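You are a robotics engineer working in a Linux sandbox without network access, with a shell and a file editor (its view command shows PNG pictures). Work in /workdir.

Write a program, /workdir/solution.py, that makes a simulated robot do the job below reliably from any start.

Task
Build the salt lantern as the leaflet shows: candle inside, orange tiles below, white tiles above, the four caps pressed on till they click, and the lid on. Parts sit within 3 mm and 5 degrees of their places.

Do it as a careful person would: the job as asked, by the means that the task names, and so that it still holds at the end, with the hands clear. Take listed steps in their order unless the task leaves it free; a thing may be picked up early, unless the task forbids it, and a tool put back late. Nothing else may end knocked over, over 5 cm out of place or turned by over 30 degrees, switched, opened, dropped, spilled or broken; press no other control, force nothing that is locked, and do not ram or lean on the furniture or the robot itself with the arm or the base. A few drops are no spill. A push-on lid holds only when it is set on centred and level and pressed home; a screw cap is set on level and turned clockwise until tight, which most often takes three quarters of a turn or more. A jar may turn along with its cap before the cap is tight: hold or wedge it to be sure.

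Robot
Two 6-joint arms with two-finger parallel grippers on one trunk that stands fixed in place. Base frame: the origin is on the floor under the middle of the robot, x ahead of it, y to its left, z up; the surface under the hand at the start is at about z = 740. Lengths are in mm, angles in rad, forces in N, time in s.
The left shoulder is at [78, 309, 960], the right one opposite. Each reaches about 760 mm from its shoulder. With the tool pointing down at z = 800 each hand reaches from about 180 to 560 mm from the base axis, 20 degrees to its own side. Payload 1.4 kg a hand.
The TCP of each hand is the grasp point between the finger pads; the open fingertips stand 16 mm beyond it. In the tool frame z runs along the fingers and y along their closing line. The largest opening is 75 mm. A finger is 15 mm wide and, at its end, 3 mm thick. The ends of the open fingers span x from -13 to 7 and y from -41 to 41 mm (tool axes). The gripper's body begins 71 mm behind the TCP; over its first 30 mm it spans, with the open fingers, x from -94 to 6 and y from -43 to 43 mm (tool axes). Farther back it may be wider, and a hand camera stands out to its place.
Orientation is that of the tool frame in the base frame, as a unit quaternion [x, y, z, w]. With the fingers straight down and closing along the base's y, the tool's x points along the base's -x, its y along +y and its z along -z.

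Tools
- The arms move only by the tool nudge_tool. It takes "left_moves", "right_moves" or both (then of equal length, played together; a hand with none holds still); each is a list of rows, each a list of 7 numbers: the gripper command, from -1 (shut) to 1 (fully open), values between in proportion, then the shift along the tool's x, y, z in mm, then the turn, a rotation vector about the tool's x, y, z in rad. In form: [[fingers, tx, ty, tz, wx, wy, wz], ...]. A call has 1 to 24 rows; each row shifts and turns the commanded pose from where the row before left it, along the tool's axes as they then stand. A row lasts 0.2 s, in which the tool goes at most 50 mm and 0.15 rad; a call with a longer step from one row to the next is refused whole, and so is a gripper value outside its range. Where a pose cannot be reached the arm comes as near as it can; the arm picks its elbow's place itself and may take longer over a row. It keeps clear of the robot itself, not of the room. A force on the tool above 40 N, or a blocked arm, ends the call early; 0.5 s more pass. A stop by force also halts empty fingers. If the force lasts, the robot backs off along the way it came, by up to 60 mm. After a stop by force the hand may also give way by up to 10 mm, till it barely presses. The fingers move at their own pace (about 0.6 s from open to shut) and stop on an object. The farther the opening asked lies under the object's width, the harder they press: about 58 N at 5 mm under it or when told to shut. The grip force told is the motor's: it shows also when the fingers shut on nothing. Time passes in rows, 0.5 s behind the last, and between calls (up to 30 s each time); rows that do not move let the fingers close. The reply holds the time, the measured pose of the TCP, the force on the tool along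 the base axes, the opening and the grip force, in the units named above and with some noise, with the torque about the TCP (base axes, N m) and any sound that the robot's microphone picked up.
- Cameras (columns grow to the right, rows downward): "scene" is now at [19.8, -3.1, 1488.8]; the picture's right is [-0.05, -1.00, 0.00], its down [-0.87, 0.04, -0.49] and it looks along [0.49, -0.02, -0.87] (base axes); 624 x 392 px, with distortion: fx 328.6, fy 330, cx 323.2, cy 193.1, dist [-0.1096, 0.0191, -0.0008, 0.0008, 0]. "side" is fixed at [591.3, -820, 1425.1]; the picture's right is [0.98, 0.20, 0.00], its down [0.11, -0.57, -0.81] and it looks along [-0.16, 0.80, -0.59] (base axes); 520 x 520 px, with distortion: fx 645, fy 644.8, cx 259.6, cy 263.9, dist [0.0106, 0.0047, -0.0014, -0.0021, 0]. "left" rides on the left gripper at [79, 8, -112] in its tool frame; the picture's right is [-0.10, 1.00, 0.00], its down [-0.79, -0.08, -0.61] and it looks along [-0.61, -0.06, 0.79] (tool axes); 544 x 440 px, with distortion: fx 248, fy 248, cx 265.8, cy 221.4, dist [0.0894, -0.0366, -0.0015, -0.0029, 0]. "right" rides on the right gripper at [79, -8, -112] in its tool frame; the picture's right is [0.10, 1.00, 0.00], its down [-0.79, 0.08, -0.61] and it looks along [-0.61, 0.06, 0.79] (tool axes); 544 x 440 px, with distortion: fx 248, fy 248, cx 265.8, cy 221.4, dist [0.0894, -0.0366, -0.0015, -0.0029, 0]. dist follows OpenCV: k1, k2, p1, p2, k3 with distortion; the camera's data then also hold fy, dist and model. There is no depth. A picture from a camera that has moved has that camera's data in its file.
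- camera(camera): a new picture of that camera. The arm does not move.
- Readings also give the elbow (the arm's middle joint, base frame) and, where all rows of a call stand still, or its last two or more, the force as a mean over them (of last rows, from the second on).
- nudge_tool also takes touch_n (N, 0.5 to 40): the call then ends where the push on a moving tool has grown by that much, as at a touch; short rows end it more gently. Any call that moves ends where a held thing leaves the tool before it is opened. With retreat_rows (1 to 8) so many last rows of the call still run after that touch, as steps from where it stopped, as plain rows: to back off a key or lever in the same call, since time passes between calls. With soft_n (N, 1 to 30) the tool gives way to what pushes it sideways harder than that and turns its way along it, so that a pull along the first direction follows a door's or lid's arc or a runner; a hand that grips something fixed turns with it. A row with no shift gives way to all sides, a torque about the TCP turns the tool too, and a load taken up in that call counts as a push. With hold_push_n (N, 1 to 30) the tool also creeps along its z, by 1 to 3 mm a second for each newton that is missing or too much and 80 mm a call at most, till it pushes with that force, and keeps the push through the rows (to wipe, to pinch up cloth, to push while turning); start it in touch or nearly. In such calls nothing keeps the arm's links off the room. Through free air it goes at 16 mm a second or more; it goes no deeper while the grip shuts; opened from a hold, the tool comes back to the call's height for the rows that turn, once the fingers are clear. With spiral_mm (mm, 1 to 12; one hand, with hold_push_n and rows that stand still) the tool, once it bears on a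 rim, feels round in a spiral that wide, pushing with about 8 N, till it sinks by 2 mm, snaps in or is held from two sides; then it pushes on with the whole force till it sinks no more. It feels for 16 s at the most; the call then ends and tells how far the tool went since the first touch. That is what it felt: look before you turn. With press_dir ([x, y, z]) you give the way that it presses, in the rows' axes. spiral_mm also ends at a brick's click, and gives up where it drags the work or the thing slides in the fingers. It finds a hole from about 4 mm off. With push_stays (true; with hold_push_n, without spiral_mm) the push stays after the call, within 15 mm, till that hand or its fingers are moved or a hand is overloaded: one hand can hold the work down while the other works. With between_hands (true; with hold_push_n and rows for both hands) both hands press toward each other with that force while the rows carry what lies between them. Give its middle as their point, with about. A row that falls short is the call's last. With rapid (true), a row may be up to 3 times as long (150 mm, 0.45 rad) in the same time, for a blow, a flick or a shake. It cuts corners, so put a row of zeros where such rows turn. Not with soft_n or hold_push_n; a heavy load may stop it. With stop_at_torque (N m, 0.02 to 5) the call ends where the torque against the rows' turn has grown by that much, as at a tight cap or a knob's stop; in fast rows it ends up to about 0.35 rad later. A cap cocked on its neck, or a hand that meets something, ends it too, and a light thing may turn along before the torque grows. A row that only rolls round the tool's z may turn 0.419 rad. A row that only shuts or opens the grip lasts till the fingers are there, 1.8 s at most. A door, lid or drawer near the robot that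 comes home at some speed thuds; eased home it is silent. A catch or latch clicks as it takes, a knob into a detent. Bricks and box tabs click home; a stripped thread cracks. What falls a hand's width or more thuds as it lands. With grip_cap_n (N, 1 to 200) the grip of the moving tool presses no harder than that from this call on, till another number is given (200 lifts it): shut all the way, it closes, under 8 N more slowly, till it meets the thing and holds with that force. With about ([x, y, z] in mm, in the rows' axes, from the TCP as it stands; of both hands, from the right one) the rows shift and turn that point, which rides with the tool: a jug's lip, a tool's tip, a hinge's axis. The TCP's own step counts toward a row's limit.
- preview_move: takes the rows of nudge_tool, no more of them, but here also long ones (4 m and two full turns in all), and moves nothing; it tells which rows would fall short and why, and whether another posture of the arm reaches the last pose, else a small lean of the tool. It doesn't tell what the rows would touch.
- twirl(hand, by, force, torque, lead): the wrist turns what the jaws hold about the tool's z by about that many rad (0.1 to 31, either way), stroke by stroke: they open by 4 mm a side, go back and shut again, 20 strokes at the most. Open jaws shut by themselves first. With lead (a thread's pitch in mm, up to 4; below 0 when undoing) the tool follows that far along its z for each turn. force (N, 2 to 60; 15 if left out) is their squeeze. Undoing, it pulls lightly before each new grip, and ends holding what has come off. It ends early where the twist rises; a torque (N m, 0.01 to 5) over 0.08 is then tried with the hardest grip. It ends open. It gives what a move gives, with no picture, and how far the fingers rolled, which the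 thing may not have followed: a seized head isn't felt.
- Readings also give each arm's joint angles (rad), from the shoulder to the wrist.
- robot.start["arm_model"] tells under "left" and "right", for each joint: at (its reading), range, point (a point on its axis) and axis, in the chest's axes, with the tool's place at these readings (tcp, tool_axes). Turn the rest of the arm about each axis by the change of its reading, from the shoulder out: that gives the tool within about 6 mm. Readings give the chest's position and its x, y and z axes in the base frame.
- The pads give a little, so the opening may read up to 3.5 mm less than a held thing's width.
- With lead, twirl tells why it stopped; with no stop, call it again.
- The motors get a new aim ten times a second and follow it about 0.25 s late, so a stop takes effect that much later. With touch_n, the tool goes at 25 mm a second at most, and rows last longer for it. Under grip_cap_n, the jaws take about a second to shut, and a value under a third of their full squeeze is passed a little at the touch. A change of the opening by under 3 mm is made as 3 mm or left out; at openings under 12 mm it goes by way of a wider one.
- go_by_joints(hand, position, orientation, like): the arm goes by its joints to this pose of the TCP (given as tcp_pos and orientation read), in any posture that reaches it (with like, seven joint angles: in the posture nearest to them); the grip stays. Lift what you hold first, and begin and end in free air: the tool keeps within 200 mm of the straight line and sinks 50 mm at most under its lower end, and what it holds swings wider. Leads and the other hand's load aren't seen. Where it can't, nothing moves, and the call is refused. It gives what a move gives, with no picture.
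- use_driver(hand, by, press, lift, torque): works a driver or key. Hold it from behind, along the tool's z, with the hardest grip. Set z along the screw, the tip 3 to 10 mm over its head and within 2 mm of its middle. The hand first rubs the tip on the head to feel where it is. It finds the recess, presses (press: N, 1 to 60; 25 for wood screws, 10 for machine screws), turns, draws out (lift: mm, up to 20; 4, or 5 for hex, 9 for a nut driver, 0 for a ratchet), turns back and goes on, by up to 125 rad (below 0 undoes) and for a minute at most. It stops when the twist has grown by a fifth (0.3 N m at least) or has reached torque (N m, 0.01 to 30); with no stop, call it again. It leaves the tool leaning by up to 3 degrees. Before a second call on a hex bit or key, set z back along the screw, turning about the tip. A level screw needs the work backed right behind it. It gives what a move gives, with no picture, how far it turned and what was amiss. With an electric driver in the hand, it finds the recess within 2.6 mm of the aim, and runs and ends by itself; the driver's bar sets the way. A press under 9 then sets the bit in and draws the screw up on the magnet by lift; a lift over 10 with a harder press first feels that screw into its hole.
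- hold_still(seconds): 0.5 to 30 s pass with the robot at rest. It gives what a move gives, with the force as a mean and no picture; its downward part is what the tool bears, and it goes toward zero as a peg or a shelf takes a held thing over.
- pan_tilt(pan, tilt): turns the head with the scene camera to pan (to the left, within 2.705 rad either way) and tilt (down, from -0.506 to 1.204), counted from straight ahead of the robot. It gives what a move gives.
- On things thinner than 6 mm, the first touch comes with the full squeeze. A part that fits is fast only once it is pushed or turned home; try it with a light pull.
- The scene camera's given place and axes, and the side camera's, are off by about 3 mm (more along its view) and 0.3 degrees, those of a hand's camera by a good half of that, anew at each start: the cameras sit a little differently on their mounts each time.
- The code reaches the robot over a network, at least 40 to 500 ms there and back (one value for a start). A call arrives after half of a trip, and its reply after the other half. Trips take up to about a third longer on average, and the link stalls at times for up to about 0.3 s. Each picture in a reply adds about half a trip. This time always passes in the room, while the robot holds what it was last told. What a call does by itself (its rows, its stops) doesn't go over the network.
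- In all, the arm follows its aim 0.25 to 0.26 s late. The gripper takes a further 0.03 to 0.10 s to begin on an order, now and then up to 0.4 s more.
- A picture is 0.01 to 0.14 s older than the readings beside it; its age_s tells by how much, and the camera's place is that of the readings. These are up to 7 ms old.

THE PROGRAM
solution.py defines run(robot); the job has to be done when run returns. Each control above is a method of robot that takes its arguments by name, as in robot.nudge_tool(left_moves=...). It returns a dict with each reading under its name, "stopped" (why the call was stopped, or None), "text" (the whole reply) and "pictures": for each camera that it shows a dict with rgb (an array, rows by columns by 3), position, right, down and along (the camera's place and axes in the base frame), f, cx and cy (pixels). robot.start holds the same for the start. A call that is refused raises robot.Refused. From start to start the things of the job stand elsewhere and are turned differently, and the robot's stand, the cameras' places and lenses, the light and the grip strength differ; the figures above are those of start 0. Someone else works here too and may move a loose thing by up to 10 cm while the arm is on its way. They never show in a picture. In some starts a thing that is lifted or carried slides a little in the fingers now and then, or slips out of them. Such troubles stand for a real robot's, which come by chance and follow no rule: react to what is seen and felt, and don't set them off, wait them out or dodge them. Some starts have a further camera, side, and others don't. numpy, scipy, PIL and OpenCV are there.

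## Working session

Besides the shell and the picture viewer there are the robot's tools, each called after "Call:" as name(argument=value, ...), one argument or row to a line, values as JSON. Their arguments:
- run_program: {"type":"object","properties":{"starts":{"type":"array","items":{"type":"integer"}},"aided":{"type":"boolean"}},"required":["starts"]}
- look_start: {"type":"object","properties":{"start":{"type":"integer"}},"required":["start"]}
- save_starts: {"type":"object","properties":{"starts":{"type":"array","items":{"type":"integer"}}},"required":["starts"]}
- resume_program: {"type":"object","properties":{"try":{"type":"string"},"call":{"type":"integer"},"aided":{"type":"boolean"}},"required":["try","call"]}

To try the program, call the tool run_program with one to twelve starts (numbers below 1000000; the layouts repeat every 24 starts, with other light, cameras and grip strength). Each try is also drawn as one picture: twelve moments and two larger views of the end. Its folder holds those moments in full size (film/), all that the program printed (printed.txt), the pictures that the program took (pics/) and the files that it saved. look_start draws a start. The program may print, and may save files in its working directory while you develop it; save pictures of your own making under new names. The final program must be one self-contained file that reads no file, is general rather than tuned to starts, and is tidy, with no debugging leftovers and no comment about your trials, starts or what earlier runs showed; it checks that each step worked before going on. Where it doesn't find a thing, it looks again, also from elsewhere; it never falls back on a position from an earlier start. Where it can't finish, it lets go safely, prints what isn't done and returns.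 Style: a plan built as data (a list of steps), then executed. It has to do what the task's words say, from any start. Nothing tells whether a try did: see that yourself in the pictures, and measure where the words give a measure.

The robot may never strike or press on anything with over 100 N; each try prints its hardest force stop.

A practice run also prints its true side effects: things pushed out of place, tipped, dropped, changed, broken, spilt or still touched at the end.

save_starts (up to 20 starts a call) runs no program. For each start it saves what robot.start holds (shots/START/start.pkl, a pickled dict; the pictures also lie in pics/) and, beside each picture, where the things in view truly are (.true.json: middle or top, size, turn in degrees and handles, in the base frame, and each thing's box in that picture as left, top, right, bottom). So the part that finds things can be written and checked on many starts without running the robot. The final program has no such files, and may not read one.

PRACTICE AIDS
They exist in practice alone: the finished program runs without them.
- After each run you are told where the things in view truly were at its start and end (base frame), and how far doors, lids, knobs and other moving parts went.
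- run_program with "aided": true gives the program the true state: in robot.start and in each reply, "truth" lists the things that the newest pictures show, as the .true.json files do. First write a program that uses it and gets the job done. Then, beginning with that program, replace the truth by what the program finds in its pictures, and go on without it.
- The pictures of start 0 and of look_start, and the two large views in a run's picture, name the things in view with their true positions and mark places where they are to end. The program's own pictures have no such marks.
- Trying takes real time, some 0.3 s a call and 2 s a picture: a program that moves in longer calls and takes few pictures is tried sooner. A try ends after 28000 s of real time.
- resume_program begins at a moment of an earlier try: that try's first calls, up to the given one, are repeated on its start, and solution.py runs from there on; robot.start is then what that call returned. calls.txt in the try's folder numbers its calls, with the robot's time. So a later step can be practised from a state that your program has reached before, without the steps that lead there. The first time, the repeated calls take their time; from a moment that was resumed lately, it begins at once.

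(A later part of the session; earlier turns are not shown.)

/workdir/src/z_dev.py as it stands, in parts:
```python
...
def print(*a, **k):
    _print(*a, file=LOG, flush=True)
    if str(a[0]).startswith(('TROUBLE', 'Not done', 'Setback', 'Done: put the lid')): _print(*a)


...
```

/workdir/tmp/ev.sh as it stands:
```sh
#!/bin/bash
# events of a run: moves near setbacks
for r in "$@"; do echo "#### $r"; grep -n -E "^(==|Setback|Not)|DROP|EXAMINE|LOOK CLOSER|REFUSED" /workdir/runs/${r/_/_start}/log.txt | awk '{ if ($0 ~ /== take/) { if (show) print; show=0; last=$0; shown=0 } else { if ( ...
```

Call:
run_program(
  starts=[117,118,125,126,127,128,129,130,131,132,133,134],
  aided=true,
)

```text
start 117: the program ran to its end; ended at 1558 s after 731 calls; force stops 0; side effects: none; picture: runs/025_start117/film.png
truly, at the start (base frame, mm): battery candle middle [573.0, -57.0, 771.0], turned -170.0 degrees; grooved post middle [503.0, 239.0, 822.0], turned -22.0 degrees; grooved post middle [476.0, 174.0, 822.0], turned -22.0 degrees; grooved post middle [541.0, 148.0, 822.0], turned 158.0 degrees; grooved post middle [567.0, 213.0, 822.0], turned 158.0 degrees; orange salt tile middle [328.0, -228.0, 777.0], turned 7.0 degrees; orange salt tile middle [452.0, -253.0, 777.0], turned 7.0 degrees; orange salt tile middle [337.0, -307.0, 777.0], turned 7.0 degrees; orange salt tile middle [461.0, -333.0, 777.0], turned 7.0 degrees; white salt tile middle [447.0, -214.0, 777.0], turned 7.0 degrees; white salt tile middle [332.0, -268.0, 777.0], turned 7.0 degrees; white salt tile middle [456.0, -293.0, 777.0], turned 7.0 degrees; white salt tile middle [342.0, -347.0, 777.0], turned 7.0 degrees; walnut top frame middle [220.0, 55.0, 759.0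], turned -90.0 degrees; brass lantern lid middle [363.0, 375.0, 755.0], turned -1.0 degrees; brass cap middle [624.0, -342.0, 748.0], turned 147.0 degrees
truly, at the end (base frame, mm): battery candle middle [430.0, -47.0, 791.0], turned 177.0 degrees; grooved post middle [383.0, 0.0, 824.0], turned -90.0 degrees; grooved post middle [383.0, -94.0, 824.0], turned 0.0 degrees; grooved post middle [477.0, -95.0, 824.0], turned 90.0 degrees; grooved post middle [477.0, 0.0, 824.0], turned 179.0 degrees; orange salt tile middle [430.0, -95.0, 793.0], turned 0.0 degrees; orange salt tile middle [477.0, -48.0, 793.0], turned 90.0 degrees; orange salt tile middle [383.0, -48.0, 793.0], turned 91.0 degrees; orange salt tile middle [430.0, 0.0, 793.0], turned 0.0 degrees; white salt tile middle [430.0, -95.0, 845.0], turned 0.0 degrees; white salt tile middle [430.0, -1.0, 845.0], turned 0.0 degrees; white salt tile middle [477.0, -48.0, 845.0], turned 90.0 degrees; white salt tile middle [383.0, -47.0, 845.0], turned 91.0 degrees; walnut top frame middle [430.0, -48.0, 878.0], turned 0.0 degrees; brass lantern lid middle [430.0, -47.0, 891.0], turned -91.0 degrees; brass cap middle [479.0, -97.0, 892.0], turned 100.0 degrees
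Setback: the candle doesn't sit in its place.
Setback: the lid isn't where it was.
Done: put the lid on.

start 118: the program ran to its end; ended at 1149 s after 630 calls; force stops 0; side effects: none; picture: runs/025_start118/film.png
truly, at the start (base frame, mm): battery candle middle [511.0, 190.0, 771.0], turned 151.0 degrees; grooved post middle [457.0, 65.0, 822.0], turned 3.0 degrees; grooved post middle [460.0, -5.0, 822.0], turned 3.0 degrees; grooved post middle [530.0, -2.0, 822.0], turned -177.0 degrees; grooved post middle [527.0, 68.0, 822.0], turned -177.0 degrees; orange salt tile middle [345.0, -324.0, 777.0], turned -6.0 degrees; orange salt tile middle [460.0, -377.0, 777.0], turned -6.0 degrees; orange salt tile middle [337.0, -404.0, 777.0], turned -6.0 degrees; orange salt tile middle [452.0, -457.0, 777.0], turned -6.0 degrees; white salt tile middle [465.0, -338.0, 777.0], turned -6.0 degrees; white salt tile middle [341.0, -364.0, 777.0], turned -6.0 degrees; white salt tile middle [456.0, -417.0, 777.0], turned -6.0 degrees; white salt tile middle [332.0, -444.0, 777.0], turned -6.0 degrees; walnut top frame middle [285.0, 41.0, 759.0], turned -95.0 degrees; brass lantern lid middle [361.0, 279.0, 755.0], turned -172.0 degrees; brass cap middle [522.0, -531.0, 748.0], turned 78.0 degrees
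truly, at the end (base frame, mm): battery candle middle [430.0, -148.0, 791.0], turned 61.0 degrees; grooved post middle [477.0, -194.0, 824.0], turned 90.0 degrees; grooved post middle [383.0, -194.0, 824.0], turned 1.0 degrees; grooved post middle [477.0, -100.0, 824.0], turned 179.0 degrees; grooved post middle [383.0, -100.0, 824.0], turned -91.0 degrees; orange salt tile middle [430.0, -100.0, 793.0], turned 0.0 degrees; orange salt tile middle [430.0, -195.0, 793.0], turned 0.0 degrees; orange salt tile middle [382.0, -147.0, 793.0], turned 90.0 degrees; orange salt tile middle [477.0, -148.0, 793.0], turned 90.0 degrees; white salt tile middle [477.0, -148.0, 845.0], turned 90.0 degrees; white salt tile middle [431.0, -100.0, 845.0], turned 0.0 degrees; white salt tile middle [430.0, -194.0, 845.0], turned 0.0 degrees; white salt tile middle [383.0, -147.0, 845.0], turned 90.0 degrees; walnut top frame middle [430.0, -148.0, 878.0], turned 179.0 degrees; brass lantern lid middle [429.0, -147.0, 891.0], turned 179.0 degrees; brass cap middle [479.0, -98.0, 892.0], turned -178.0 degrees
Done: put the lid on.

start 125: the program ran to its end; ended at 1356 s after 784 calls; force stops 0; side effects: none; picture: runs/025_start125/film.png
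truly, at the start (base frame, mm): battery candle middle [381.0, 405.0, 771.0], turned -115.0 degrees; grooved post middle [455.0, 157.0, 822.0], turned 7.0 degrees; grooved post middle [463.0, 87.0, 822.0], turned 7.0 degrees; grooved post middle [533.0, 96.0, 822.0], turned -173.0 degrees; grooved post middle [524.0, 165.0, 822.0], turned -173.0 degrees; orange salt tile middle [347.0, -188.0, 777.0], turned -1.0 degrees; orange salt tile middle [466.0, -230.0, 777.0], turned -1.0 degrees; orange salt tile middle [345.0, -268.0, 777.0], turned -1.0 degrees; orange salt tile middle [464.0, -310.0, 777.0], turned -1.0 degrees; white salt tile middle [467.0, -190.0, 777.0], turned -1.0 degrees; white salt tile middle [346.0, -228.0, 777.0], turned -1.0 degrees; white salt tile middle [465.0, -270.0, 777.0], turned -1.0 degrees; white salt tile middle [344.0, -308.0, 777.0], turned -1.0 degrees; walnut top frame middle [319.0, 138.0, 759.0], turned -101.0 degrees; brass lantern lid middle [471.0, 359.0, 755.0], turned -148.0 degrees; brass cap middle [288.0, -120.0, 748.0], turned -52.0 degrees
truly, at the end (base frame, mm): battery candle middle [430.0, -47.0, 791.0], turned -101.0 degrees; grooved post middle [383.0, -94.0, 824.0], turned 0.0 degrees; grooved post middle [477.0, -95.0, 824.0], turned 90.0 degrees; grooved post middle [383.0, 0.0, 824.0], turned -90.0 degrees; grooved post middle [477.0, 0.0, 824.0], turned 180.0 degrees; orange salt tile middle [430.0, -95.0, 793.0], turned 0.0 degrees; orange salt tile middle [477.0, -48.0, 793.0], turned 90.0 degrees; orange salt tile middle [430.0, 0.0, 793.0], turned 0.0 degrees; orange salt tile middle [383.0, -47.0, 793.0], turned 90.0 degrees; white salt tile middle [477.0, -47.0, 845.0], turned 89.0 degrees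; white salt tile middle [383.0, -48.0, 845.0], turned 90.0 degrees; white salt tile middle [430.0, -95.0, 845.0], turned 0.0 degrees; white salt tile middle [430.0, 0.0, 845.0], turned 0.0 degrees; walnut top frame middle [430.0, -48.0, 878.0], turned -180.0 degrees; brass lantern lid middle [429.0, -48.0, 891.0], turned -179.0 degrees; brass cap middle [381.0, -97.0, 892.0], turned -143.0 degrees
Setback: the cap isn't where it was.
Done: put the lid on.

start 126: the program ran to its end; ended at 1184 s after 619 calls; force stops 0; side effects: none; picture: runs/025_start126/film.png
truly, at the start (base frame, mm): battery candle middle [645.0, 108.0, 771.0], turned 2.0 degrees; grooved post middle [503.0, 91.0, 822.0], turned -3.0 degrees; grooved post middle [499.0, 21.0, 822.0], turned -3.0 degrees; grooved post middle [569.0, 17.0, 822.0], turned 177.0 degrees; grooved post middle [573.0, 87.0, 822.0], turned 177.0 degrees; orange salt tile middle [387.0, -344.0, 777.0], turned 4.0 degrees; orange salt tile middle [509.0, -376.0, 777.0], turned 4.0 degrees; orange salt tile middle [392.0, -424.0, 777.0], turned 4.0 degrees; orange salt tile middle [515.0, -455.0, 777.0], turned 4.0 degrees; white salt tile middle [507.0, -336.0, 777.0], turned 4.0 degrees; white salt tile middle [390.0, -384.0, 777.0], turned 4.0 degrees; white salt tile middle [512.0, -415.0, 777.0], turned 4.0 degrees; white salt tile middle [395.0, -464.0, 777.0], turned 4.0 degrees; walnut top frame middle [275.0, -57.0, 759.0], turned -88.0 degrees; brass lantern lid middle [467.0, 202.0, 755.0], turned 14.0 degrees; brass cap middle [368.0, -230.0, 748.0], turned -76.0 degrees
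truly, at the end (base frame, mm): battery candle middle [480.0, -148.0, 791.0], turned 16.0 degrees; grooved post middle [433.0, -195.0, 824.0], turned 0.0 degrees; grooved post middle [527.0, -194.0, 824.0], turned 90.0 degrees; grooved post middle [433.0, -100.0, 824.0], turned -90.0 degrees; grooved post middle [527.0, -100.0, 824.0], turned 180.0 degrees; orange salt tile middle [480.0, -101.0, 793.0], turned 0.0 degrees; orange salt tile middle [480.0, -194.0, 793.0], turned 0.0 degrees; orange salt tile middle [527.0, -147.0, 793.0], turned 91.0 degrees; orange salt tile middle [433.0, -147.0, 793.0], turned 90.0 degrees; white salt tile middle [479.0, -194.0, 845.0], turned 0.0 degrees; white salt tile middle [480.0, -101.0, 845.0], turned 0.0 degrees; white salt tile middle [433.0, -146.0, 845.0], turned 90.0 degrees; walnut top frame middle [481.0, -148.0, 878.0], turned -180.0 degrees; brass lantern lid middle [480.0, -147.0, 891.0], turned 0.0 degrees; brass cap middle [529.0, -98.0, 892.0], turned -17.0 degrees; brass cap middle [431.0, -197.0, 892.0], turned -28.0 degrees
Done: put the lid on.

start 127: the program ran to its end; ended at 1191 s after 625 calls; force stops 0; side effects: none; picture: runs/025_start127/film.png
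truly, at the start (base frame, mm): battery candle middle [593.0, 48.0, 771.0], turned 30.0 degrees; grooved post middle [545.0, 205.0, 822.0], turned 0.0 degrees; grooved post middle [544.0, 135.0, 822.0], turned 0.0 degrees; grooved post middle [614.0, 135.0, 822.0], turned 180.0 degrees; grooved post middle [615.0, 205.0, 822.0], turned 180.0 degrees; orange salt tile middle [362.0, -198.0, 777.0], turned -10.0 degrees; orange salt tile middle [473.0, -257.0, 777.0], turned -10.0 degrees; orange salt tile middle [348.0, -277.0, 777.0], turned -10.0 degrees; orange salt tile middle [460.0, -336.0, 777.0], turned -10.0 degrees; white salt tile middle [480.0, -218.0, 777.0], turned -10.0 degrees; white salt tile middle [355.0, -237.0, 777.0], turned -10.0 degrees; white salt tile middle [467.0, -297.0, 777.0], turned -10.0 degrees; white salt tile middle [342.0, -316.0, 777.0], turned -10.0 degrees; walnut top frame middle [337.0, 138.0, 759.0], turned -54.0 degrees; brass lantern lid middle [414.0, 326.0, 755.0], turned -7.0 degrees; brass cap middle [300.0, -18.0, 748.0], turned 56.0 degrees
truly, at the end (base frame, mm): battery candle middle [480.0, -48.0, 791.0], turned -30.0 degrees; grooved post middle [433.0, 0.0, 824.0], turned -90.0 degrees; grooved post middle [433.0, -95.0, 824.0], turned 0.0 degrees; grooved post middle [527.0, -94.0, 824.0], turned 90.0 degrees; grooved post middle [527.0, 0.0, 824.0], turned 179.0 degrees; orange salt tile middle [527.0, -48.0, 793.0], turned 90.0 degrees; orange salt tile middle [480.0, -95.0, 793.0], turned 0.0 degrees; orange salt tile middle [480.0, -1.0, 793.0], turned 0.0 degrees; orange salt tile middle [433.0, -47.0, 793.0], turned 90.0 degrees; white salt tile middle [527.0, -47.0, 845.0], turned 90.0 degrees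; white salt tile middle [480.0, -95.0, 845.0], turned 0.0 degrees; white salt tile middle [433.0, -48.0, 845.0], turned 90.0 degrees; white salt tile middle [480.0, 0.0, 845.0], turned 0.0 degrees; walnut top frame middle [480.0, -48.0, 878.0], turned -90.0 degrees; brass lantern lid middle [479.0, -47.0, 891.0], turned 0.0 degrees; brass cap middle [431.0, 2.0, 892.0], turned 24.0 degrees
Done: put the lid on.

start 128: the program ran to its end; ended at 1279 s after 722 calls; force stops 0; side effects: none; picture: runs/025_start128/film.png
truly, at the start (base frame, mm): battery candle middle [483.0, 289.0, 771.0], turned 17.0 degrees; grooved post middle [490.0, 140.0, 822.0], turned 11.0 degrees; grooved post middle [503.0, 71.0, 822.0], turned 11.0 degrees; grooved post middle [572.0, 84.0, 822.0], turned -169.0 degrees; grooved post middle [559.0, 153.0, 822.0], turned -169.0 degrees; orange salt tile middle [269.0, -246.0, 777.0], turned 6.0 degrees; orange salt tile middle [393.0, -273.0, 777.0], turned 6.0 degrees; orange salt tile middle [278.0, -326.0, 777.0], turned 6.0 degrees; orange salt tile middle [402.0, -353.0, 777.0], turned 6.0 degrees; white salt tile middle [388.0, -233.0, 777.0], turned 6.0 degrees; white salt tile middle [273.0, -286.0, 777.0], turned 6.0 degrees; white salt tile middle [397.0, -313.0, 777.0], turned 6.0 degrees; white salt tile middle [282.0, -366.0, 777.0], turned 6.0 degrees; walnut top frame middle [247.0, 97.0, 759.0], turned -111.0 degrees; brass lantern lid middle [264.0, 278.0, 755.0], turned 55.0 degrees; brass cap middle [317.0, -162.0, 748.0], turned 8.0 degrees
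truly, at the end (base frame, mm): battery candle middle [430.0, -97.0, 791.0], turned 46.0 degrees; grooved post middle [383.0, -144.0, 824.0], turned 0.0 degrees; grooved post middle [477.0, -144.0, 824.0], turned 90.0 degrees; grooved post middle [477.0, -50.0, 824.0], turned -180.0 degrees; grooved post middle [383.0, -50.0, 824.0], turned -90.0 degrees; orange salt tile middle [430.0, -145.0, 793.0], turned 0.0 degrees; orange salt tile middle [477.0, -97.0, 793.0], turned 91.0 degrees; orange salt tile middle [430.0, -50.0, 793.0], turned 0.0 degrees; orange salt tile middle [382.0, -97.0, 793.0], turned 90.0 degrees; white salt tile middle [477.0, -97.0, 845.0], turned 91.0 degrees; white salt tile middle [429.0, -50.0, 845.0], turned 0.0 degrees; white salt tile middle [383.0, -97.0, 845.0], turned 90.0 degrees; white salt tile middle [430.0, -144.0, 845.0], turned -1.0 degrees; walnut top frame middle [429.0, -98.0, 878.0], turned -180.0 degrees; brass lantern lid middle [429.0, -97.0, 891.0], turned 90.0 degrees; brass cap middle [479.0, -48.0, 892.0], turned 52.0 degrees
Setback: the post didn't go in.
Done: put the lid on.

start 129: the program ran to its end; ended at 1030 s after 617 calls; force stops 0; side effects: none; picture: runs/025_start129/film.png
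truly, at the start (base frame, mm): battery candle middle [456.0, 386.0, 771.0], turned 111.0 degrees; grooved post middle [502.0, 221.0, 822.0], turned 6.0 degrees; grooved post middle [510.0, 152.0, 822.0], turned 6.0 degrees; grooved post middle [579.0, 160.0, 822.0], turned -174.0 degrees; grooved post middle [572.0, 229.0, 822.0], turned -174.0 degrees; orange salt tile middle [433.0, -193.0, 777.0], turned -4.0 degrees; orange salt tile middle [550.0, -241.0, 777.0], turned -4.0 degrees; orange salt tile middle [427.0, -273.0, 777.0], turned -4.0 degrees; orange salt tile middle [544.0, -321.0, 777.0], turned -4.0 degrees; white salt tile middle [552.0, -201.0, 777.0], turned -4.0 degrees; white salt tile middle [430.0, -233.0, 777.0], turned -4.0 degrees; white salt tile middle [547.0, -281.0, 777.0], turned -4.0 degrees; white salt tile middle [424.0, -313.0, 777.0], turned -4.0 degrees; walnut top frame middle [281.0, 95.0, 759.0], turned -95.0 degrees; brass lantern lid middle [398.0, 263.0, 755.0], turned -142.0 degrees; brass cap middle [517.0, -398.0, 748.0], turned -9.0 degrees
truly, at the end (base frame, mm): battery candle middle [480.0, 3.0, 791.0], turned 156.0 degrees; grooved post middle [527.0, -44.0, 824.0], turned 90.0 degrees; grooved post middle [433.0, -45.0, 824.0], turned 0.0 degrees; grooved post middle [433.0, 50.0, 824.0], turned -90.0 degrees; grooved post middle [527.0, 50.0, 824.0], turned -179.0 degrees; orange salt tile middle [528.0, 2.0, 793.0], turned -90.0 degrees; orange salt tile middle [480.0, -45.0, 793.0], turned 0.0 degrees; orange salt tile middle [433.0, 2.0, 793.0], turned 90.0 degrees; orange salt tile middle [480.0, 50.0, 793.0], turned 0.0 degrees; white salt tile middle [480.0, 50.0, 845.0], turned 0.0 degrees; white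 salt tile middle [528.0, 3.0, 845.0], turned 90.0 degrees; white salt tile middle [479.0, -45.0, 845.0], turned 0.0 degrees; white salt tile middle [433.0, 3.0, 845.0], turned 89.0 degrees; walnut top frame middle [480.0, 3.0, 878.0], turned -179.0 degrees; brass lantern lid middle [479.0, 3.0, 891.0], turned -179.0 degrees; brass cap middle [431.0, -47.0, 892.0], turned -7.0 degrees
Done: put the lid on.

start 130: the program ran to its end; ended at 1284 s after 600 calls; force stops 0; side effects: none; picture: runs/025_start130/film.png
truly, at the start (base frame, mm): battery candle middle [227.0, 327.0, 771.0], turned -108.0 degrees; grooved post middle [476.0, 250.0, 822.0], turned 14.0 degrees; grooved post middle [493.0, 182.0, 822.0], turned 14.0 degrees; grooved post middle [561.0, 199.0, 822.0], turned -166.0 degrees; grooved post middle [544.0, 267.0, 822.0], turned -166.0 degrees; orange salt tile middle [332.0, -184.0, 777.0], turned -3.0 degrees; orange salt tile middle [450.0, -230.0, 777.0], turned -3.0 degrees; orange salt tile middle [328.0, -264.0, 777.0], turned -3.0 degrees; orange salt tile middle [445.0, -310.0, 777.0], turned -3.0 degrees; white salt tile middle [452.0, -190.0, 777.0], turned -3.0 degrees; white salt tile middle [330.0, -224.0, 777.0], turned -3.0 degrees; white salt tile middle [447.0, -270.0, 777.0], turned -3.0 degrees; white salt tile middle [325.0, -304.0, 777.0], turned -3.0 degrees; walnut top frame middle [345.0, 230.0, 759.0], turned -93.0 degrees; brass lantern lid middle [464.0, 393.0, 755.0], turned 140.0 degrees; brass cap middle [220.0, -72.0, 748.0], turned -128.0 degrees
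truly, at the end (base frame, mm): battery candle middle [430.0, 3.0, 791.0], turned 149.0 degrees; grooved post middle [477.0, -45.0, 824.0], turned 90.0 degrees; grooved post middle [383.0, -45.0, 824.0], turned 0.0 degrees; grooved post middle [477.0, 50.0, 824.0], turned 179.0 degrees; grooved post middle [383.0, 50.0, 824.0], turned -90.0 degrees; orange salt tile middle [383.0, 2.0, 793.0], turned 90.0 degrees; orange salt tile middle [477.0, 2.0, 793.0], turned 90.0 degrees; orange salt tile middle [430.0, -45.0, 793.0], turned 0.0 degrees; orange salt tile middle [430.0, 49.0, 793.0], turned 0.0 degrees; white salt tile middle [477.0, 2.0, 845.0], turned 90.0 degrees; white salt tile middle [430.0, -45.0, 845.0], turned 0.0 degrees; white salt tile middle [431.0, 50.0, 845.0], turned 0.0 degrees; white salt tile middle [383.0, 2.0, 845.0], turned 90.0 degrees; walnut top frame middle [429.0, 3.0, 878.0], turned 180.0 degrees; brass lantern lid middle [429.0, 2.0, 891.0], turned 90.0 degrees; brass cap middle [381.0, 52.0, 892.0], turned 111.0 degrees
Done: put the lid on.

start 131: the program ran to its end; ended at 1109 s after 654 calls; force stops 0; side effects: none; picture: runs/025_start131/film.png
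truly, at the start (base frame, mm): battery candle middle [542.0, 237.0, 771.0], turned -70.0 degrees; grooved post middle [503.0, 92.0, 822.0], turned -2.0 degrees; grooved post middle [500.0, 22.0, 822.0], turned -2.0 degrees; grooved post middle [570.0, 19.0, 822.0], turned 178.0 degrees; grooved post middle [572.0, 89.0, 822.0], turned 178.0 degrees; orange salt tile middle [346.0, -323.0, 777.0], turned 3.0 degrees; orange salt tile middle [468.0, -357.0, 777.0], turned 3.0 degrees; orange salt tile middle [350.0, -403.0, 777.0], turned 3.0 degrees; orange salt tile middle [472.0, -436.0, 777.0], turned 3.0 degrees; white salt tile middle [465.0, -317.0, 777.0], turned 3.0 degrees; white salt tile middle [348.0, -363.0, 777.0], turned 3.0 degrees; white salt tile middle [470.0, -397.0, 777.0], turned 3.0 degrees; white salt tile middle [352.0, -443.0, 777.0], turned 3.0 degrees; walnut top frame middle [267.0, -44.0, 759.0], turned -100.0 degrees; brass lantern lid middle [329.0, 126.0, 755.0], turned 131.0 degrees; brass cap middle [240.0, -159.0, 748.0], turned -68.0 degrees
truly, at the end (base frame, mm): battery candle middle [430.0, -147.0, 791.0], turned -27.0 degrees; grooved post middle [383.0, -194.0, 824.0], turned 0.0 degrees; grooved post middle [477.0, -195.0, 824.0], turned 90.0 degrees; grooved post middle [383.0, -100.0, 824.0], turned -90.0 degrees; grooved post middle [477.0, -100.0, 824.0], turned 180.0 degrees; orange salt tile middle [430.0, -195.0, 793.0], turned 0.0 degrees; orange salt tile middle [477.0, -148.0, 793.0], turned 90.0 degrees; orange salt tile middle [430.0, -100.0, 793.0], turned 0.0 degrees; orange salt tile middle [382.0, -147.0, 793.0], turned 90.0 degrees; white salt tile middle [478.0, -148.0, 845.0], turned 90.0 degrees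; white salt tile middle [383.0, -147.0, 845.0], turned 90.0 degrees; white salt tile middle [430.0, -195.0, 845.0], turned 0.0 degrees; white salt tile middle [429.0, -100.0, 845.0], turned 0.0 degrees; walnut top frame middle [429.0, -148.0, 878.0], turned -180.0 degrees; brass lantern lid middle [429.0, -148.0, 891.0], turned 90.0 degrees; brass cap middle [479.0, -98.0, 892.0], turned -41.0 degrees
Done: put the lid on.

start 132: the program ran to its end; ended at 1124 s after 665 calls; force stops 0; side effects: none; picture: runs/025_start132/film.png
truly, at the start (base frame, mm): battery candle middle [274.0, 189.0, 771.0], turned -50.0 degrees; grooved post middle [523.0, 173.0, 822.0], turned 0.0 degrees; grooved post middle [523.0, 103.0, 822.0], turned 0.0 degrees; grooved post middle [593.0, 103.0, 822.0], turned -180.0 degrees; grooved post middle [593.0, 173.0, 822.0], turned -180.0 degrees; orange salt tile middle [383.0, -236.0, 777.0], turned -4.0 degrees; orange salt tile middle [500.0, -284.0, 777.0], turned -4.0 degrees; orange salt tile middle [378.0, -316.0, 777.0], turned -4.0 degrees; orange salt tile middle [495.0, -363.0, 777.0], turned -4.0 degrees; white salt tile middle [502.0, -244.0, 777.0], turned -4.0 degrees; white salt tile middle [380.0, -276.0, 777.0], turned -4.0 degrees; white salt tile middle [497.0, -324.0, 777.0], turned -4.0 degrees; white salt tile middle [375.0, -356.0, 777.0], turned -4.0 degrees; walnut top frame middle [398.0, 209.0, 759.0], turned -104.0 degrees; brass lantern lid middle [687.0, 262.0, 755.0], turned -31.0 degrees; brass cap middle [337.0, -11.0, 748.0], turned 86.0 degrees
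truly, at the end (base frame, mm): battery candle middle [480.0, -47.0, 791.0], turned -2.0 degrees; grooved post middle [433.0, 0.0, 824.0], turned -90.0 degrees; grooved post middle [433.0, -94.0, 824.0], turned 0.0 degrees; grooved post middle [527.0, 0.0, 824.0], turned -180.0 degrees; grooved post middle [527.0, -95.0, 824.0], turned 90.0 degrees; orange salt tile middle [527.0, -47.0, 793.0], turned 90.0 degrees; orange salt tile middle [480.0, -95.0, 793.0], turned 0.0 degrees; orange salt tile middle [480.0, 0.0, 793.0], turned 0.0 degrees; orange salt tile middle [433.0, -47.0, 793.0], turned 90.0 degrees; white salt tile middle [527.0, -48.0, 845.0], turned 90.0 degrees; white salt tile middle [433.0, -47.0, 845.0], turned 89.0 degrees; white salt tile middle [479.0, -95.0, 845.0], turned 0.0 degrees; white salt tile middle [479.0, 0.0, 845.0], turned 0.0 degrees; walnut top frame middle [480.0, -48.0, 878.0], turned -89.0 degrees; brass lantern lid middle [480.0, -48.0, 891.0], turned -89.0 degrees; brass cap middle [431.0, 2.0, 892.0], turned 134.0 degrees
Done: put the lid on.

start 133: the program ran to its end; ended at 1065 s after 605 calls; force stops 0; side effects: none; picture: runs/025_start133/film.png
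truly, at the start (base frame, mm): battery candle middle [348.0, 287.0, 771.0], turned 61.0 degrees; grooved post middle [447.0, 197.0, 822.0], turned -2.0 degrees; grooved post middle [445.0, 127.0, 822.0], turned -2.0 degrees; grooved post middle [515.0, 125.0, 822.0], turned 178.0 degrees; grooved post middle [517.0, 195.0, 822.0], turned 178.0 degrees; orange salt tile middle [352.0, -200.0, 777.0], turned -1.0 degrees; orange salt tile middle [471.0, -243.0, 777.0], turned -1.0 degrees; orange salt tile middle [350.0, -280.0, 777.0], turned -1.0 degrees; orange salt tile middle [469.0, -323.0, 777.0], turned -1.0 degrees; white salt tile middle [472.0, -203.0, 777.0], turned -1.0 degrees; white salt tile middle [351.0, -240.0, 777.0], turned -1.0 degrees; white salt tile middle [470.0, -283.0, 777.0], turned -1.0 degrees; white salt tile middle [349.0, -320.0, 777.0], turned -1.0 degrees; walnut top frame middle [303.0, 159.0, 759.0], turned -117.0 degrees; brass lantern lid middle [276.0, -92.0, 755.0], turned -178.0 degrees; brass cap middle [664.0, -388.0, 748.0], turned 75.0 degrees
truly, at the end (base frame, mm): battery candle middle [430.0, -47.0, 791.0], turned -30.0 degrees; grooved post middle [477.0, -94.0, 824.0], turned 90.0 degrees; grooved post middle [383.0, -94.0, 824.0], turned 0.0 degrees; grooved post middle [383.0, 0.0, 824.0], turned -90.0 degrees; grooved post middle [477.0, 0.0, 824.0], turned 180.0 degrees; orange salt tile middle [383.0, -48.0, 793.0], turned 89.0 degrees; orange salt tile middle [430.0, -95.0, 793.0], turned 0.0 degrees; orange salt tile middle [477.0, -48.0, 793.0], turned 90.0 degrees; orange salt tile middle [431.0, 0.0, 793.0], turned 0.0 degrees; white salt tile middle [430.0, -94.0, 845.0], turned 0.0 degrees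; white salt tile middle [477.0, -47.0, 845.0], turned 89.0 degrees; white salt tile middle [383.0, -48.0, 845.0], turned 89.0 degrees; white salt tile middle [431.0, 0.0, 845.0], turned 0.0 degrees; walnut top frame middle [431.0, -47.0, 878.0], turned 180.0 degrees; brass lantern lid middle [431.0, -46.0, 891.0], turned 180.0 degrees; brass cap middle [479.0, 2.0, 892.0], turned 136.0 degrees
Done: put the lid on.

start 134: the program ran to its end; ended at 1228 s after 606 calls; force stops 0; side effects: none; picture: runs/025_start134/film.png
truly, at the start (base frame, mm): battery candle middle [514.0, 347.0, 771.0], turned 180.0 degrees; grooved post middle [508.0, 172.0, 822.0], turned 2.0 degrees; grooved post middle [510.0, 102.0, 822.0], turned 2.0 degrees; grooved post middle [580.0, 104.0, 822.0], turned -178.0 degrees; grooved post middle [578.0, 174.0, 822.0], turned -178.0 degrees; orange salt tile middle [360.0, -212.0, 777.0], turned -9.0 degrees; orange salt tile middle [472.0, -270.0, 777.0], turned -9.0 degrees; orange salt tile middle [347.0, -291.0, 777.0], turned -9.0 degrees; orange salt tile middle [459.0, -349.0, 777.0], turned -9.0 degrees; white salt tile middle [478.0, -231.0, 777.0], turned -9.0 degrees; white salt tile middle [353.0, -251.0, 777.0], turned -9.0 degrees; white salt tile middle [466.0, -310.0, 777.0], turned -9.0 degrees; white salt tile middle [341.0, -330.0, 777.0], turned -9.0 degrees; walnut top frame middle [288.0, 86.0, 759.0], turned -116.0 degrees; brass lantern lid middle [493.0, 272.0, 755.0], turned 90.0 degrees; brass cap middle [415.0, -490.0, 748.0], turned -165.0 degrees
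truly, at the end (base frame, mm): battery candle middle [481.0, -48.0, 791.0], turned -136.0 degrees; grooved post middle [433.0, 0.0, 824.0], turned -90.0 degrees; grooved post middle [433.0, -94.0, 824.0], turned 0.0 degrees; grooved post middle [527.0, 0.0, 824.0], turned 180.0 degrees; grooved post middle [527.0, -94.0, 824.0], turned 90.0 degrees; orange salt tile middle [527.0, -48.0, 793.0], turned 90.0 degrees; orange salt tile middle [480.0, -95.0, 793.0], turned 0.0 degrees; orange salt tile middle [480.0, 0.0, 793.0], turned 0.0 degrees; orange salt tile middle [432.0, -47.0, 793.0], turned 90.0 degrees; white salt tile middle [527.0, -47.0, 845.0], turned 90.0 degrees; white salt tile middle [433.0, -47.0, 845.0], turned 90.0 degrees; white salt tile middle [479.0, -94.0, 845.0], turned 0.0 degrees; white salt tile middle [479.0, 0.0, 845.0], turned 0.0 degrees; walnut top frame middle [480.0, -46.0, 878.0], turned 180.0 degrees; brass lantern lid middle [480.0, -46.0, 891.0], turned 90.0 degrees; brass cap middle [431.0, -96.0, 892.0], turned -151.0 degrees
Done: put the lid on.
```

```bash
cd /workdir && N=14 tmp/ev.sh 025_117 025_125 025_128; grep -c "LOOK CLOSER" runs/025_*/log.txt | tr '\n' ' '; cat runs/025_*/log.txt | grep '!!' | sed 's/[0-9.-]\+/N/g' | cut -c1-160 | sort | uniq -c | sort -rn | head
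```

```text
#### 025_117
8:== take candle [575.2 -62.0 771.0] right tilt 30 head 60 w38 cost 0.0 pinch [0.0 0.0 30.0] -> [432.5 -51.1 790.5] tilt 30 head -31 move 1 t=60
43:   LOOK CLOSER candle call 62
47:   EXAMINE candle [427.1 -56.6 790.4] v16..18 seats 1 -> [425.6 -58.1 792.6] lean 2 yaw -59  TRUE batter [3.4 11.1 -1.6] tilt 1 yaw 99.0
48:Setback: the candle doesn't sit in its place.
50:== take candle [425.6 -58.1 792.6] left tilt 38 head -119 w38 cost 0.5 pinch [0.0 0.0 30.0] -> [426.9 -56.8 790.4] tilt 40 head -46 move 2 t=166
319:== take orange tile [443.3 -267.9 777.2] right tilt 25 head 5 w7 cost 3.3 pinch [0.0 0.0 45.0] -> [475.1 -61.9 793.0] tilt 25 head 88 move 10 t=695
356:   LOOK CLOSER orange tile call 362
360:   EXAMINE orange tile [474.7 -62.3 793.0] v90..92 seats 1 -> [475.2 -62.2 792.9] lean 0 yaw -92 SEATED TRUE orange [1.8 15.2 1.1] tilt 0 yaw 90.0
363:== take white tile [330.8 -358.5 777.3] right tilt 25 head 5 w7 cost 0.0 pinch [0.0 0.0 45.0] -> [380.8 -59.4 844.9] tilt 25 head 88 move 11 t=805
689:== take lid [373.9 361.8 754.7] left tilt 30 head -48 w20 cost 0.0 pinch [-0.0 -0.0 24.0] -> [426.9 -62.4 892.0] tilt 30 head -47 move 20 t=1434
695:Setback: the lid isn't where it was.
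702:   EXAMINE lid [350.0 416.1 740.0] v172..174 seats 0 -> [351.7 412.5 754.9] lean 0 yaw 176  TRUE brass  [-15.7 11.5 0.1] tilt 0 yaw -1.0
703:== take lid [351.7 412.5 754.9] left tilt 25 head 56 w20 cost 0.5 pinch [0.0 0.0 24.0] -> [426.9 -62.3 892.0] tilt 25 head -32 move 21 t=1480
#### 025_125
303:== take orange tile [337.2 -191.8 777.2] right tilt 25 head -2 w7 cost 3.1 pinch [0.0 0.0 45.0] -> [422.5 -100.1 793.1] tilt 25 head -1 move 8 t=528
420:   LOOK CLOSER orange tile call 406
424:   EXAMINE orange tile [422.3 -100.0 793.1] v100..102 seats 1 -> [422.1 -99.8 793.1] lean 0 yaw 179 SEATED TRUE orange [6.9 5.8 -0.1] tilt 0 yaw 0.0
426:== take orange tile [455.1 -237.8 777.2] right tilt 25 head -3 w7 cost 3.3 pinch [0.0 0.0 45.0] -> [470.7 -54.3 793.1] tilt 25 head 88 move 9 t=734
623:== take cap [453.5 -442.9 748.3] right tilt 30 head -31 w18 cost 5.0 pinch [0.0 0.0 4.5] -> [472.5 -6.5 891.9] tilt 30 head -1 move 15 t=1036
632:Setback: the cap isn't where it was.
639:   EXAMINE cap [491.7 -499.6 740.0] v152..154 seats 0 -> [486.3 -494.7 748.5] lean 0 yaw 40  TRUE brass  [-198.3 374.7 -0.5] tilt 0 yaw -52.0
640:== take cap [654.3 -207.2 748.2] right tilt 50 head 60 w18 cost 10.1 pinch [0.0 0.0 4.9] -> [472.2 -6.8 891.9] tilt 50 head -2 move 16 t=1081
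#### 025_128
133:== take post [502.4 138.7 822.0] left tilt 30 head -80 w21 cost 0.0 pinch [0.0 0.0 80.0] -> [393.6 -145.9 824.1] tilt 30 head -90 move 5 t=275
256:Setback: the post didn't go in.
258:== take post [264.1 -74.6 809.0] left tilt 35 head -118 w21 cost 0.8 pinch [0.0 0.0 104.0] -> [393.9 -146.6 824.2] tilt 35 head -90 move 6 t=477
391:== take orange tile [403.2 -275.3 777.2] right tilt 35 head 6 w7 cost 4.4 pinch [-10.0 0.0 45.0] -> [488.4 -99.5 792.9] tilt 35 head 90 move 10 t=687
418:   LOOK CLOSER orange tile call 413
422:   EXAMINE orange tile [488.2 -99.5 793.0] v105..107 seats 1 -> [488.1 -99.7 792.9] lean 1 yaw -90 SEATED TRUE orange [-11.1 2.7 1.1] tilt 0 yaw 90.0
425:== take white tile [283.5 -287.9 777.2] right tilt 20 head 6 w7 cost 0.4 pinch [0.0 0.0 45.0] -> [441.0 -52.5 845.0] tilt 20 head -0 move 11 t=772
runs/025_start117/log.txt:2 runs/025_start118/log.txt:0 runs/025_start125/log.txt:1 runs/025_start126/log.txt:1 runs/025_start127/log.txt:1 runs/025_start128/log.txt:1 runs/025_start129/log.txt:1 runs/025_start130/log.txt:1 runs/025_start131/log.txt:0 runs/025_start132/log.txt:1 runs/025_start133/log.txt:0 runs/025_start134/log.txt:1      48    !! None ['heard: snap']
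```

View /workdir/runs/025_start126/film.png

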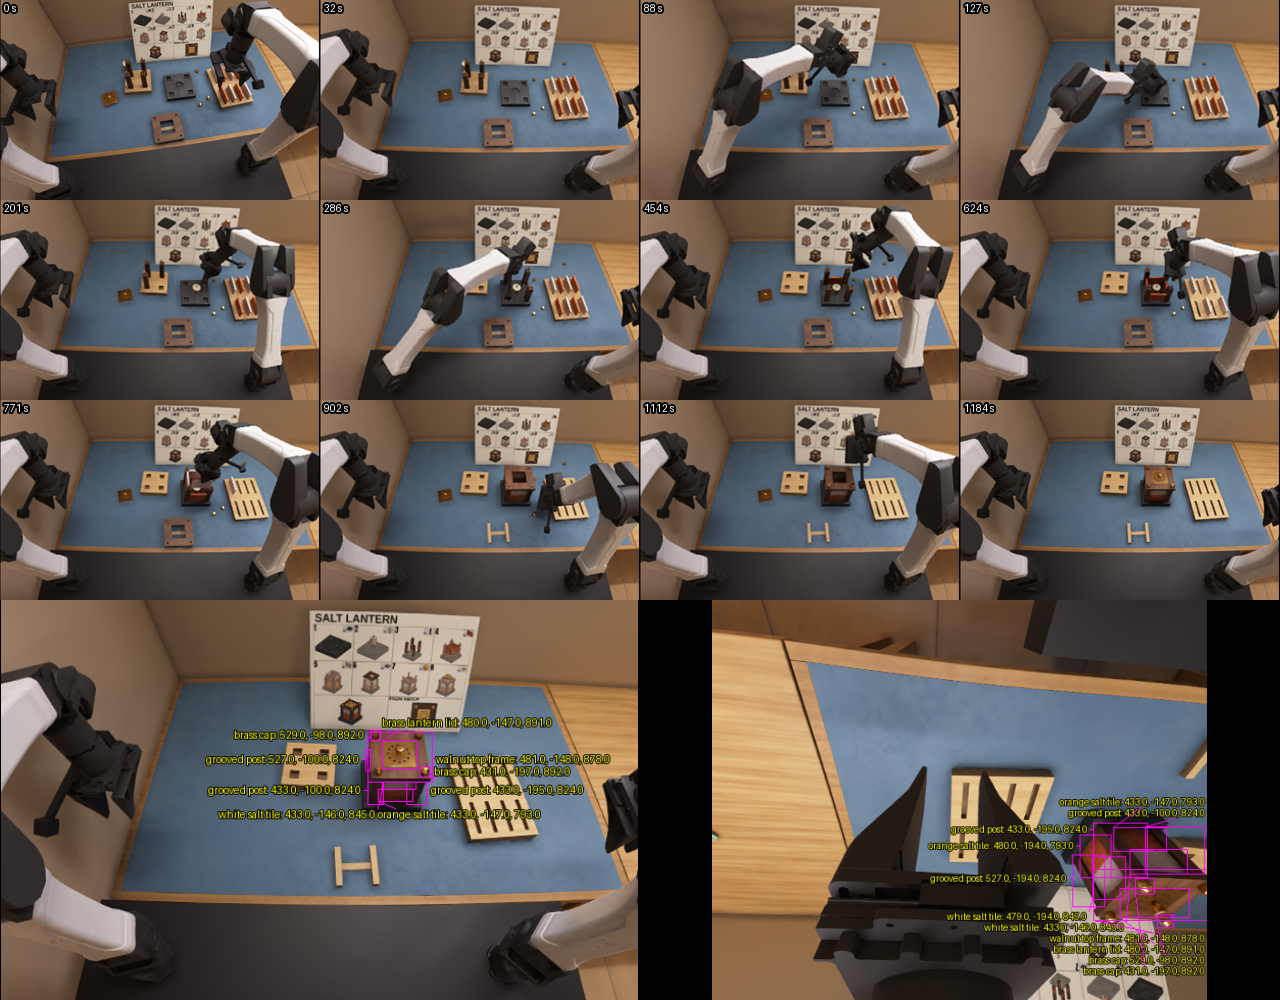

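```bash
cd /workdir && python3 - <<'E'
import json,glob
last=None
for f in sorted(glob.glob('runs/025_start126/t*.json')):
    for t in json.load(open(f)):
        if 'white' in t['name'] and abs(t['centre'][0]-527)<8 and abs(t['centre'][1]+147)<8: last=f,t['centre'],t['yaw'],t['tilt']
print(last, sorted(glob.glob('runs/025_start126/t*.json'))[-1])
E
sed -n 133,175p runs/025_start128/log.txt | cut -c1-170
```

```text
('runs/025_start126/t159.json', [527.0, -148.0, 845.0], 90.0, 0) runs/025_start126/t159.json
== take post [502.4 138.7 822.0] left tilt 30 head -80 w21 cost 0.0 pinch [0.0 0.0 80.0] -> [393.6 -145.9 824.1] tilt 30 head -90 move 5 t=275
    v39 left ok [ 0.24 -0.61  0.76] 
      post steady fit 0.73/176 (7.5:2.1 s0.8) d[-0.0 0.0 0.0 0.0 0.0 0.0] TRUE [-12.4 1.3 -0.0] tilt 0/0.1
    c158 creep err [-0.2 -0.1 0.2]  F [-1.6 0.1 0.4] 
    v40 left ok [-0.28  0.24 -0.13] 
      post MOVED fit 0.74/232 (6.0:2.0 s0.8) d[-0.0 -1.4 0.0 -0.0 0.0 1.0] TRUE [-12.6 2.7 -0.1] tilt 0/0.1 was 4.2:2.6
    c160 creep err [-0.4 0.4 0.5]  F [-0.6 0.4 -0.2] 
    v41 left ok [ 0.02  0.46 -0.18] pos0.28
      post steady fit 0.70/189 (4.9:1.9 s0.9) d[-0.1 -0.2 0.0 -0.0 0.0 -0.1] TRUE [-12.6 2.8 -0.1] tilt 0/0.1
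    c162 grip 0 -> 21.4, tool moved [0.2 0.6 0.0]
    v42 left ok [-0.2  -0.65  0.12] 
      post(held) steady fit 0.66/134 (3.5:2.0 s0.5) d[0.1 0.1 -0.0 -0.0 -0.0 -0.1] TRUE [-12.4 3.3 0.9] tilt 0/0.1
    c164 creep err [0.8 0.0 -3.0] miss [107.8 283.4 10.2 0.2 0.3 11.3] F [2.8 0.5 0.0] 
    v43 left ok [ 0.06 -0.12  0.13] 
      post(held) steady fit 0.62/177 (4.1:3.3 s0.7) d[0.1 -0.4 0.1 -0.2 -0.1 -0.1] TRUE [-12.5 3.5 0.7] tilt 0/0.5
    v44 left ok [-1.94 -1.22 -1.24] 
      post(held) MOVED fit 0.74/169 (5.3:2.5 s1.7) d[-0.3 -5.9 -1.0 -3.6 0.2 0.0] TRUE [-11.0 5.5 -0.2] tilt 0/2.9 was 4.0:3.2
    c170 creep err [0.2 -0.3 1.1] miss [0.3 -0.5 17.2 -0.1 -0.1 -0.1] F [-0.2 -0.4 0.1] 
    v45 left ok [ 0.32  0.34 -0.43] pos0.58
      post(held) steady fit 0.75/144 (4.1:2.3 s0.5) d[-0.0 0.0 -0.0 0.1 0.0 -0.1] TRUE [-11.2 5.3 0.2] tilt 2/0.1
    c172 creep err [0.0 0.4 4.4] miss [0.7 0.1 12.0 -0.2 -0.4 0.4] F [0.5 -1.1 5.2] (0, 0, -1.5)
    c173 creep err [-0.2 -0.1 0.5] miss [-0.3 -0.0 16.5 0.1 0.0 -0.0] F [-1.2 0.4 -0.5] 
    v46 left ok [-0.25 -0.02  0.12] pos0.55
      post(held) steady fit 0.60/145 (3.3:3.1 s0.6) d[0.0 -0.0 -0.1 0.1 -0.0 -0.0] TRUE [-11.3 5.6 0.4] tilt 3/0.3
    c175 creep err [-0.4 -0.2 4.4] miss [0.1 -0.5 11.9 -0.2 -0.3 -0.2] F [0.4 -1.1 3.3] (0, 0, -1.5)
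    c176 creep err [-0.7 0.4 -2.6] miss [-1.0 1.9 13.4 0.2 0.2 0.1] F [-0.5 0.3 0.0] 
    v47 left ok [ 0.26  0.27 -0.27] 
      post(held) steady fit 0.70/98 (3.2:2.0 s0.3) d[0.0 -0.0 -0.0 0.1 -0.0 -0.0] TRUE [-11.3 6.4 -0.2] tilt 3/0.4
    c178 creep err [-0.9 0.5 -1.2] miss [-1.2 2.2 14.8 0.2 0.2 -0.0] F [-1.5 2.6 -0.8] 
    c179 creep err [-0.4 1.1 -0.2] miss [-0.2 2.5 15.8 0.1 -0.2 -0.2] F [-1.6 0.8 -0.3] 
    c180 creep err [0.6 -0.2 1.5] miss [0.6 1.0 17.5 -0.0 -0.0 0.2] F [0.2 -1.1 -0.3] 
    c181 creep err [0.3 0.5 3.8] miss [0.3 1.7 11.3 -0.0 -0.0 0.2] F [0.1 1.2 1.2] (0, 0, -1.5)
    c182 creep err [0.4 0.1 2.2] miss [0.4 -1.2 18.2 -0.0 0.0 0.2] F [-0.3 0.5 -1.1] 
    v48 left ok [-0.14 -0.1   0.11] 
      post(held) steady fit 0.58/152 (3.3:3.6 s0.2) d[0.0 0.0 -0.0 0.0 -0.0 -0.0] TRUE [-11.0 5.7 0.6] tilt 2/0.2
    c184 creep err [1.6 -0.3 1.7] miss [1.5 -2.1 17.8 -0.3 0.1 0.0] F [1.0 -0.8 -0.1] 
    c185 creep err [-0.8 -0.1 0.5] miss [-0.7 -1.4 16.5 -0.0 -0.1 0.1] F [-0.6 -0.6 -0.4] 
    c186 creep err [0.2 0.4 4.0] miss [0.7 -0.9 11.5 0.0 -0.4 0.1] F [-0.2 1.5 -0.4] (0, 0, -1.5)
    c187 creep err [-1.2 0.0 2.4] miss [-0.9 -0.4 22.5 -0.2 -0.2 0.1] F [1.1 -1.9 0.6] 
    v49 left ok [0.15 0.34 0.12] pos0.58
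      post(held) steady fit 0.57/169 (3.8:4.1 s0.6) d[0.1 -0.4 0.1 -0.1 -0.1 -0.0] TRUE [-10.6 6.7 0.5] tilt 2/0.2
    c191 creep err [0.3 0.4 1.1] miss [0.4 0.4 17.1 -0.0 -0.1 0.0] F [0.6 -0.7 -0.6] 
    v50 left ok [-0.65 -0.53 -0.01] 
```

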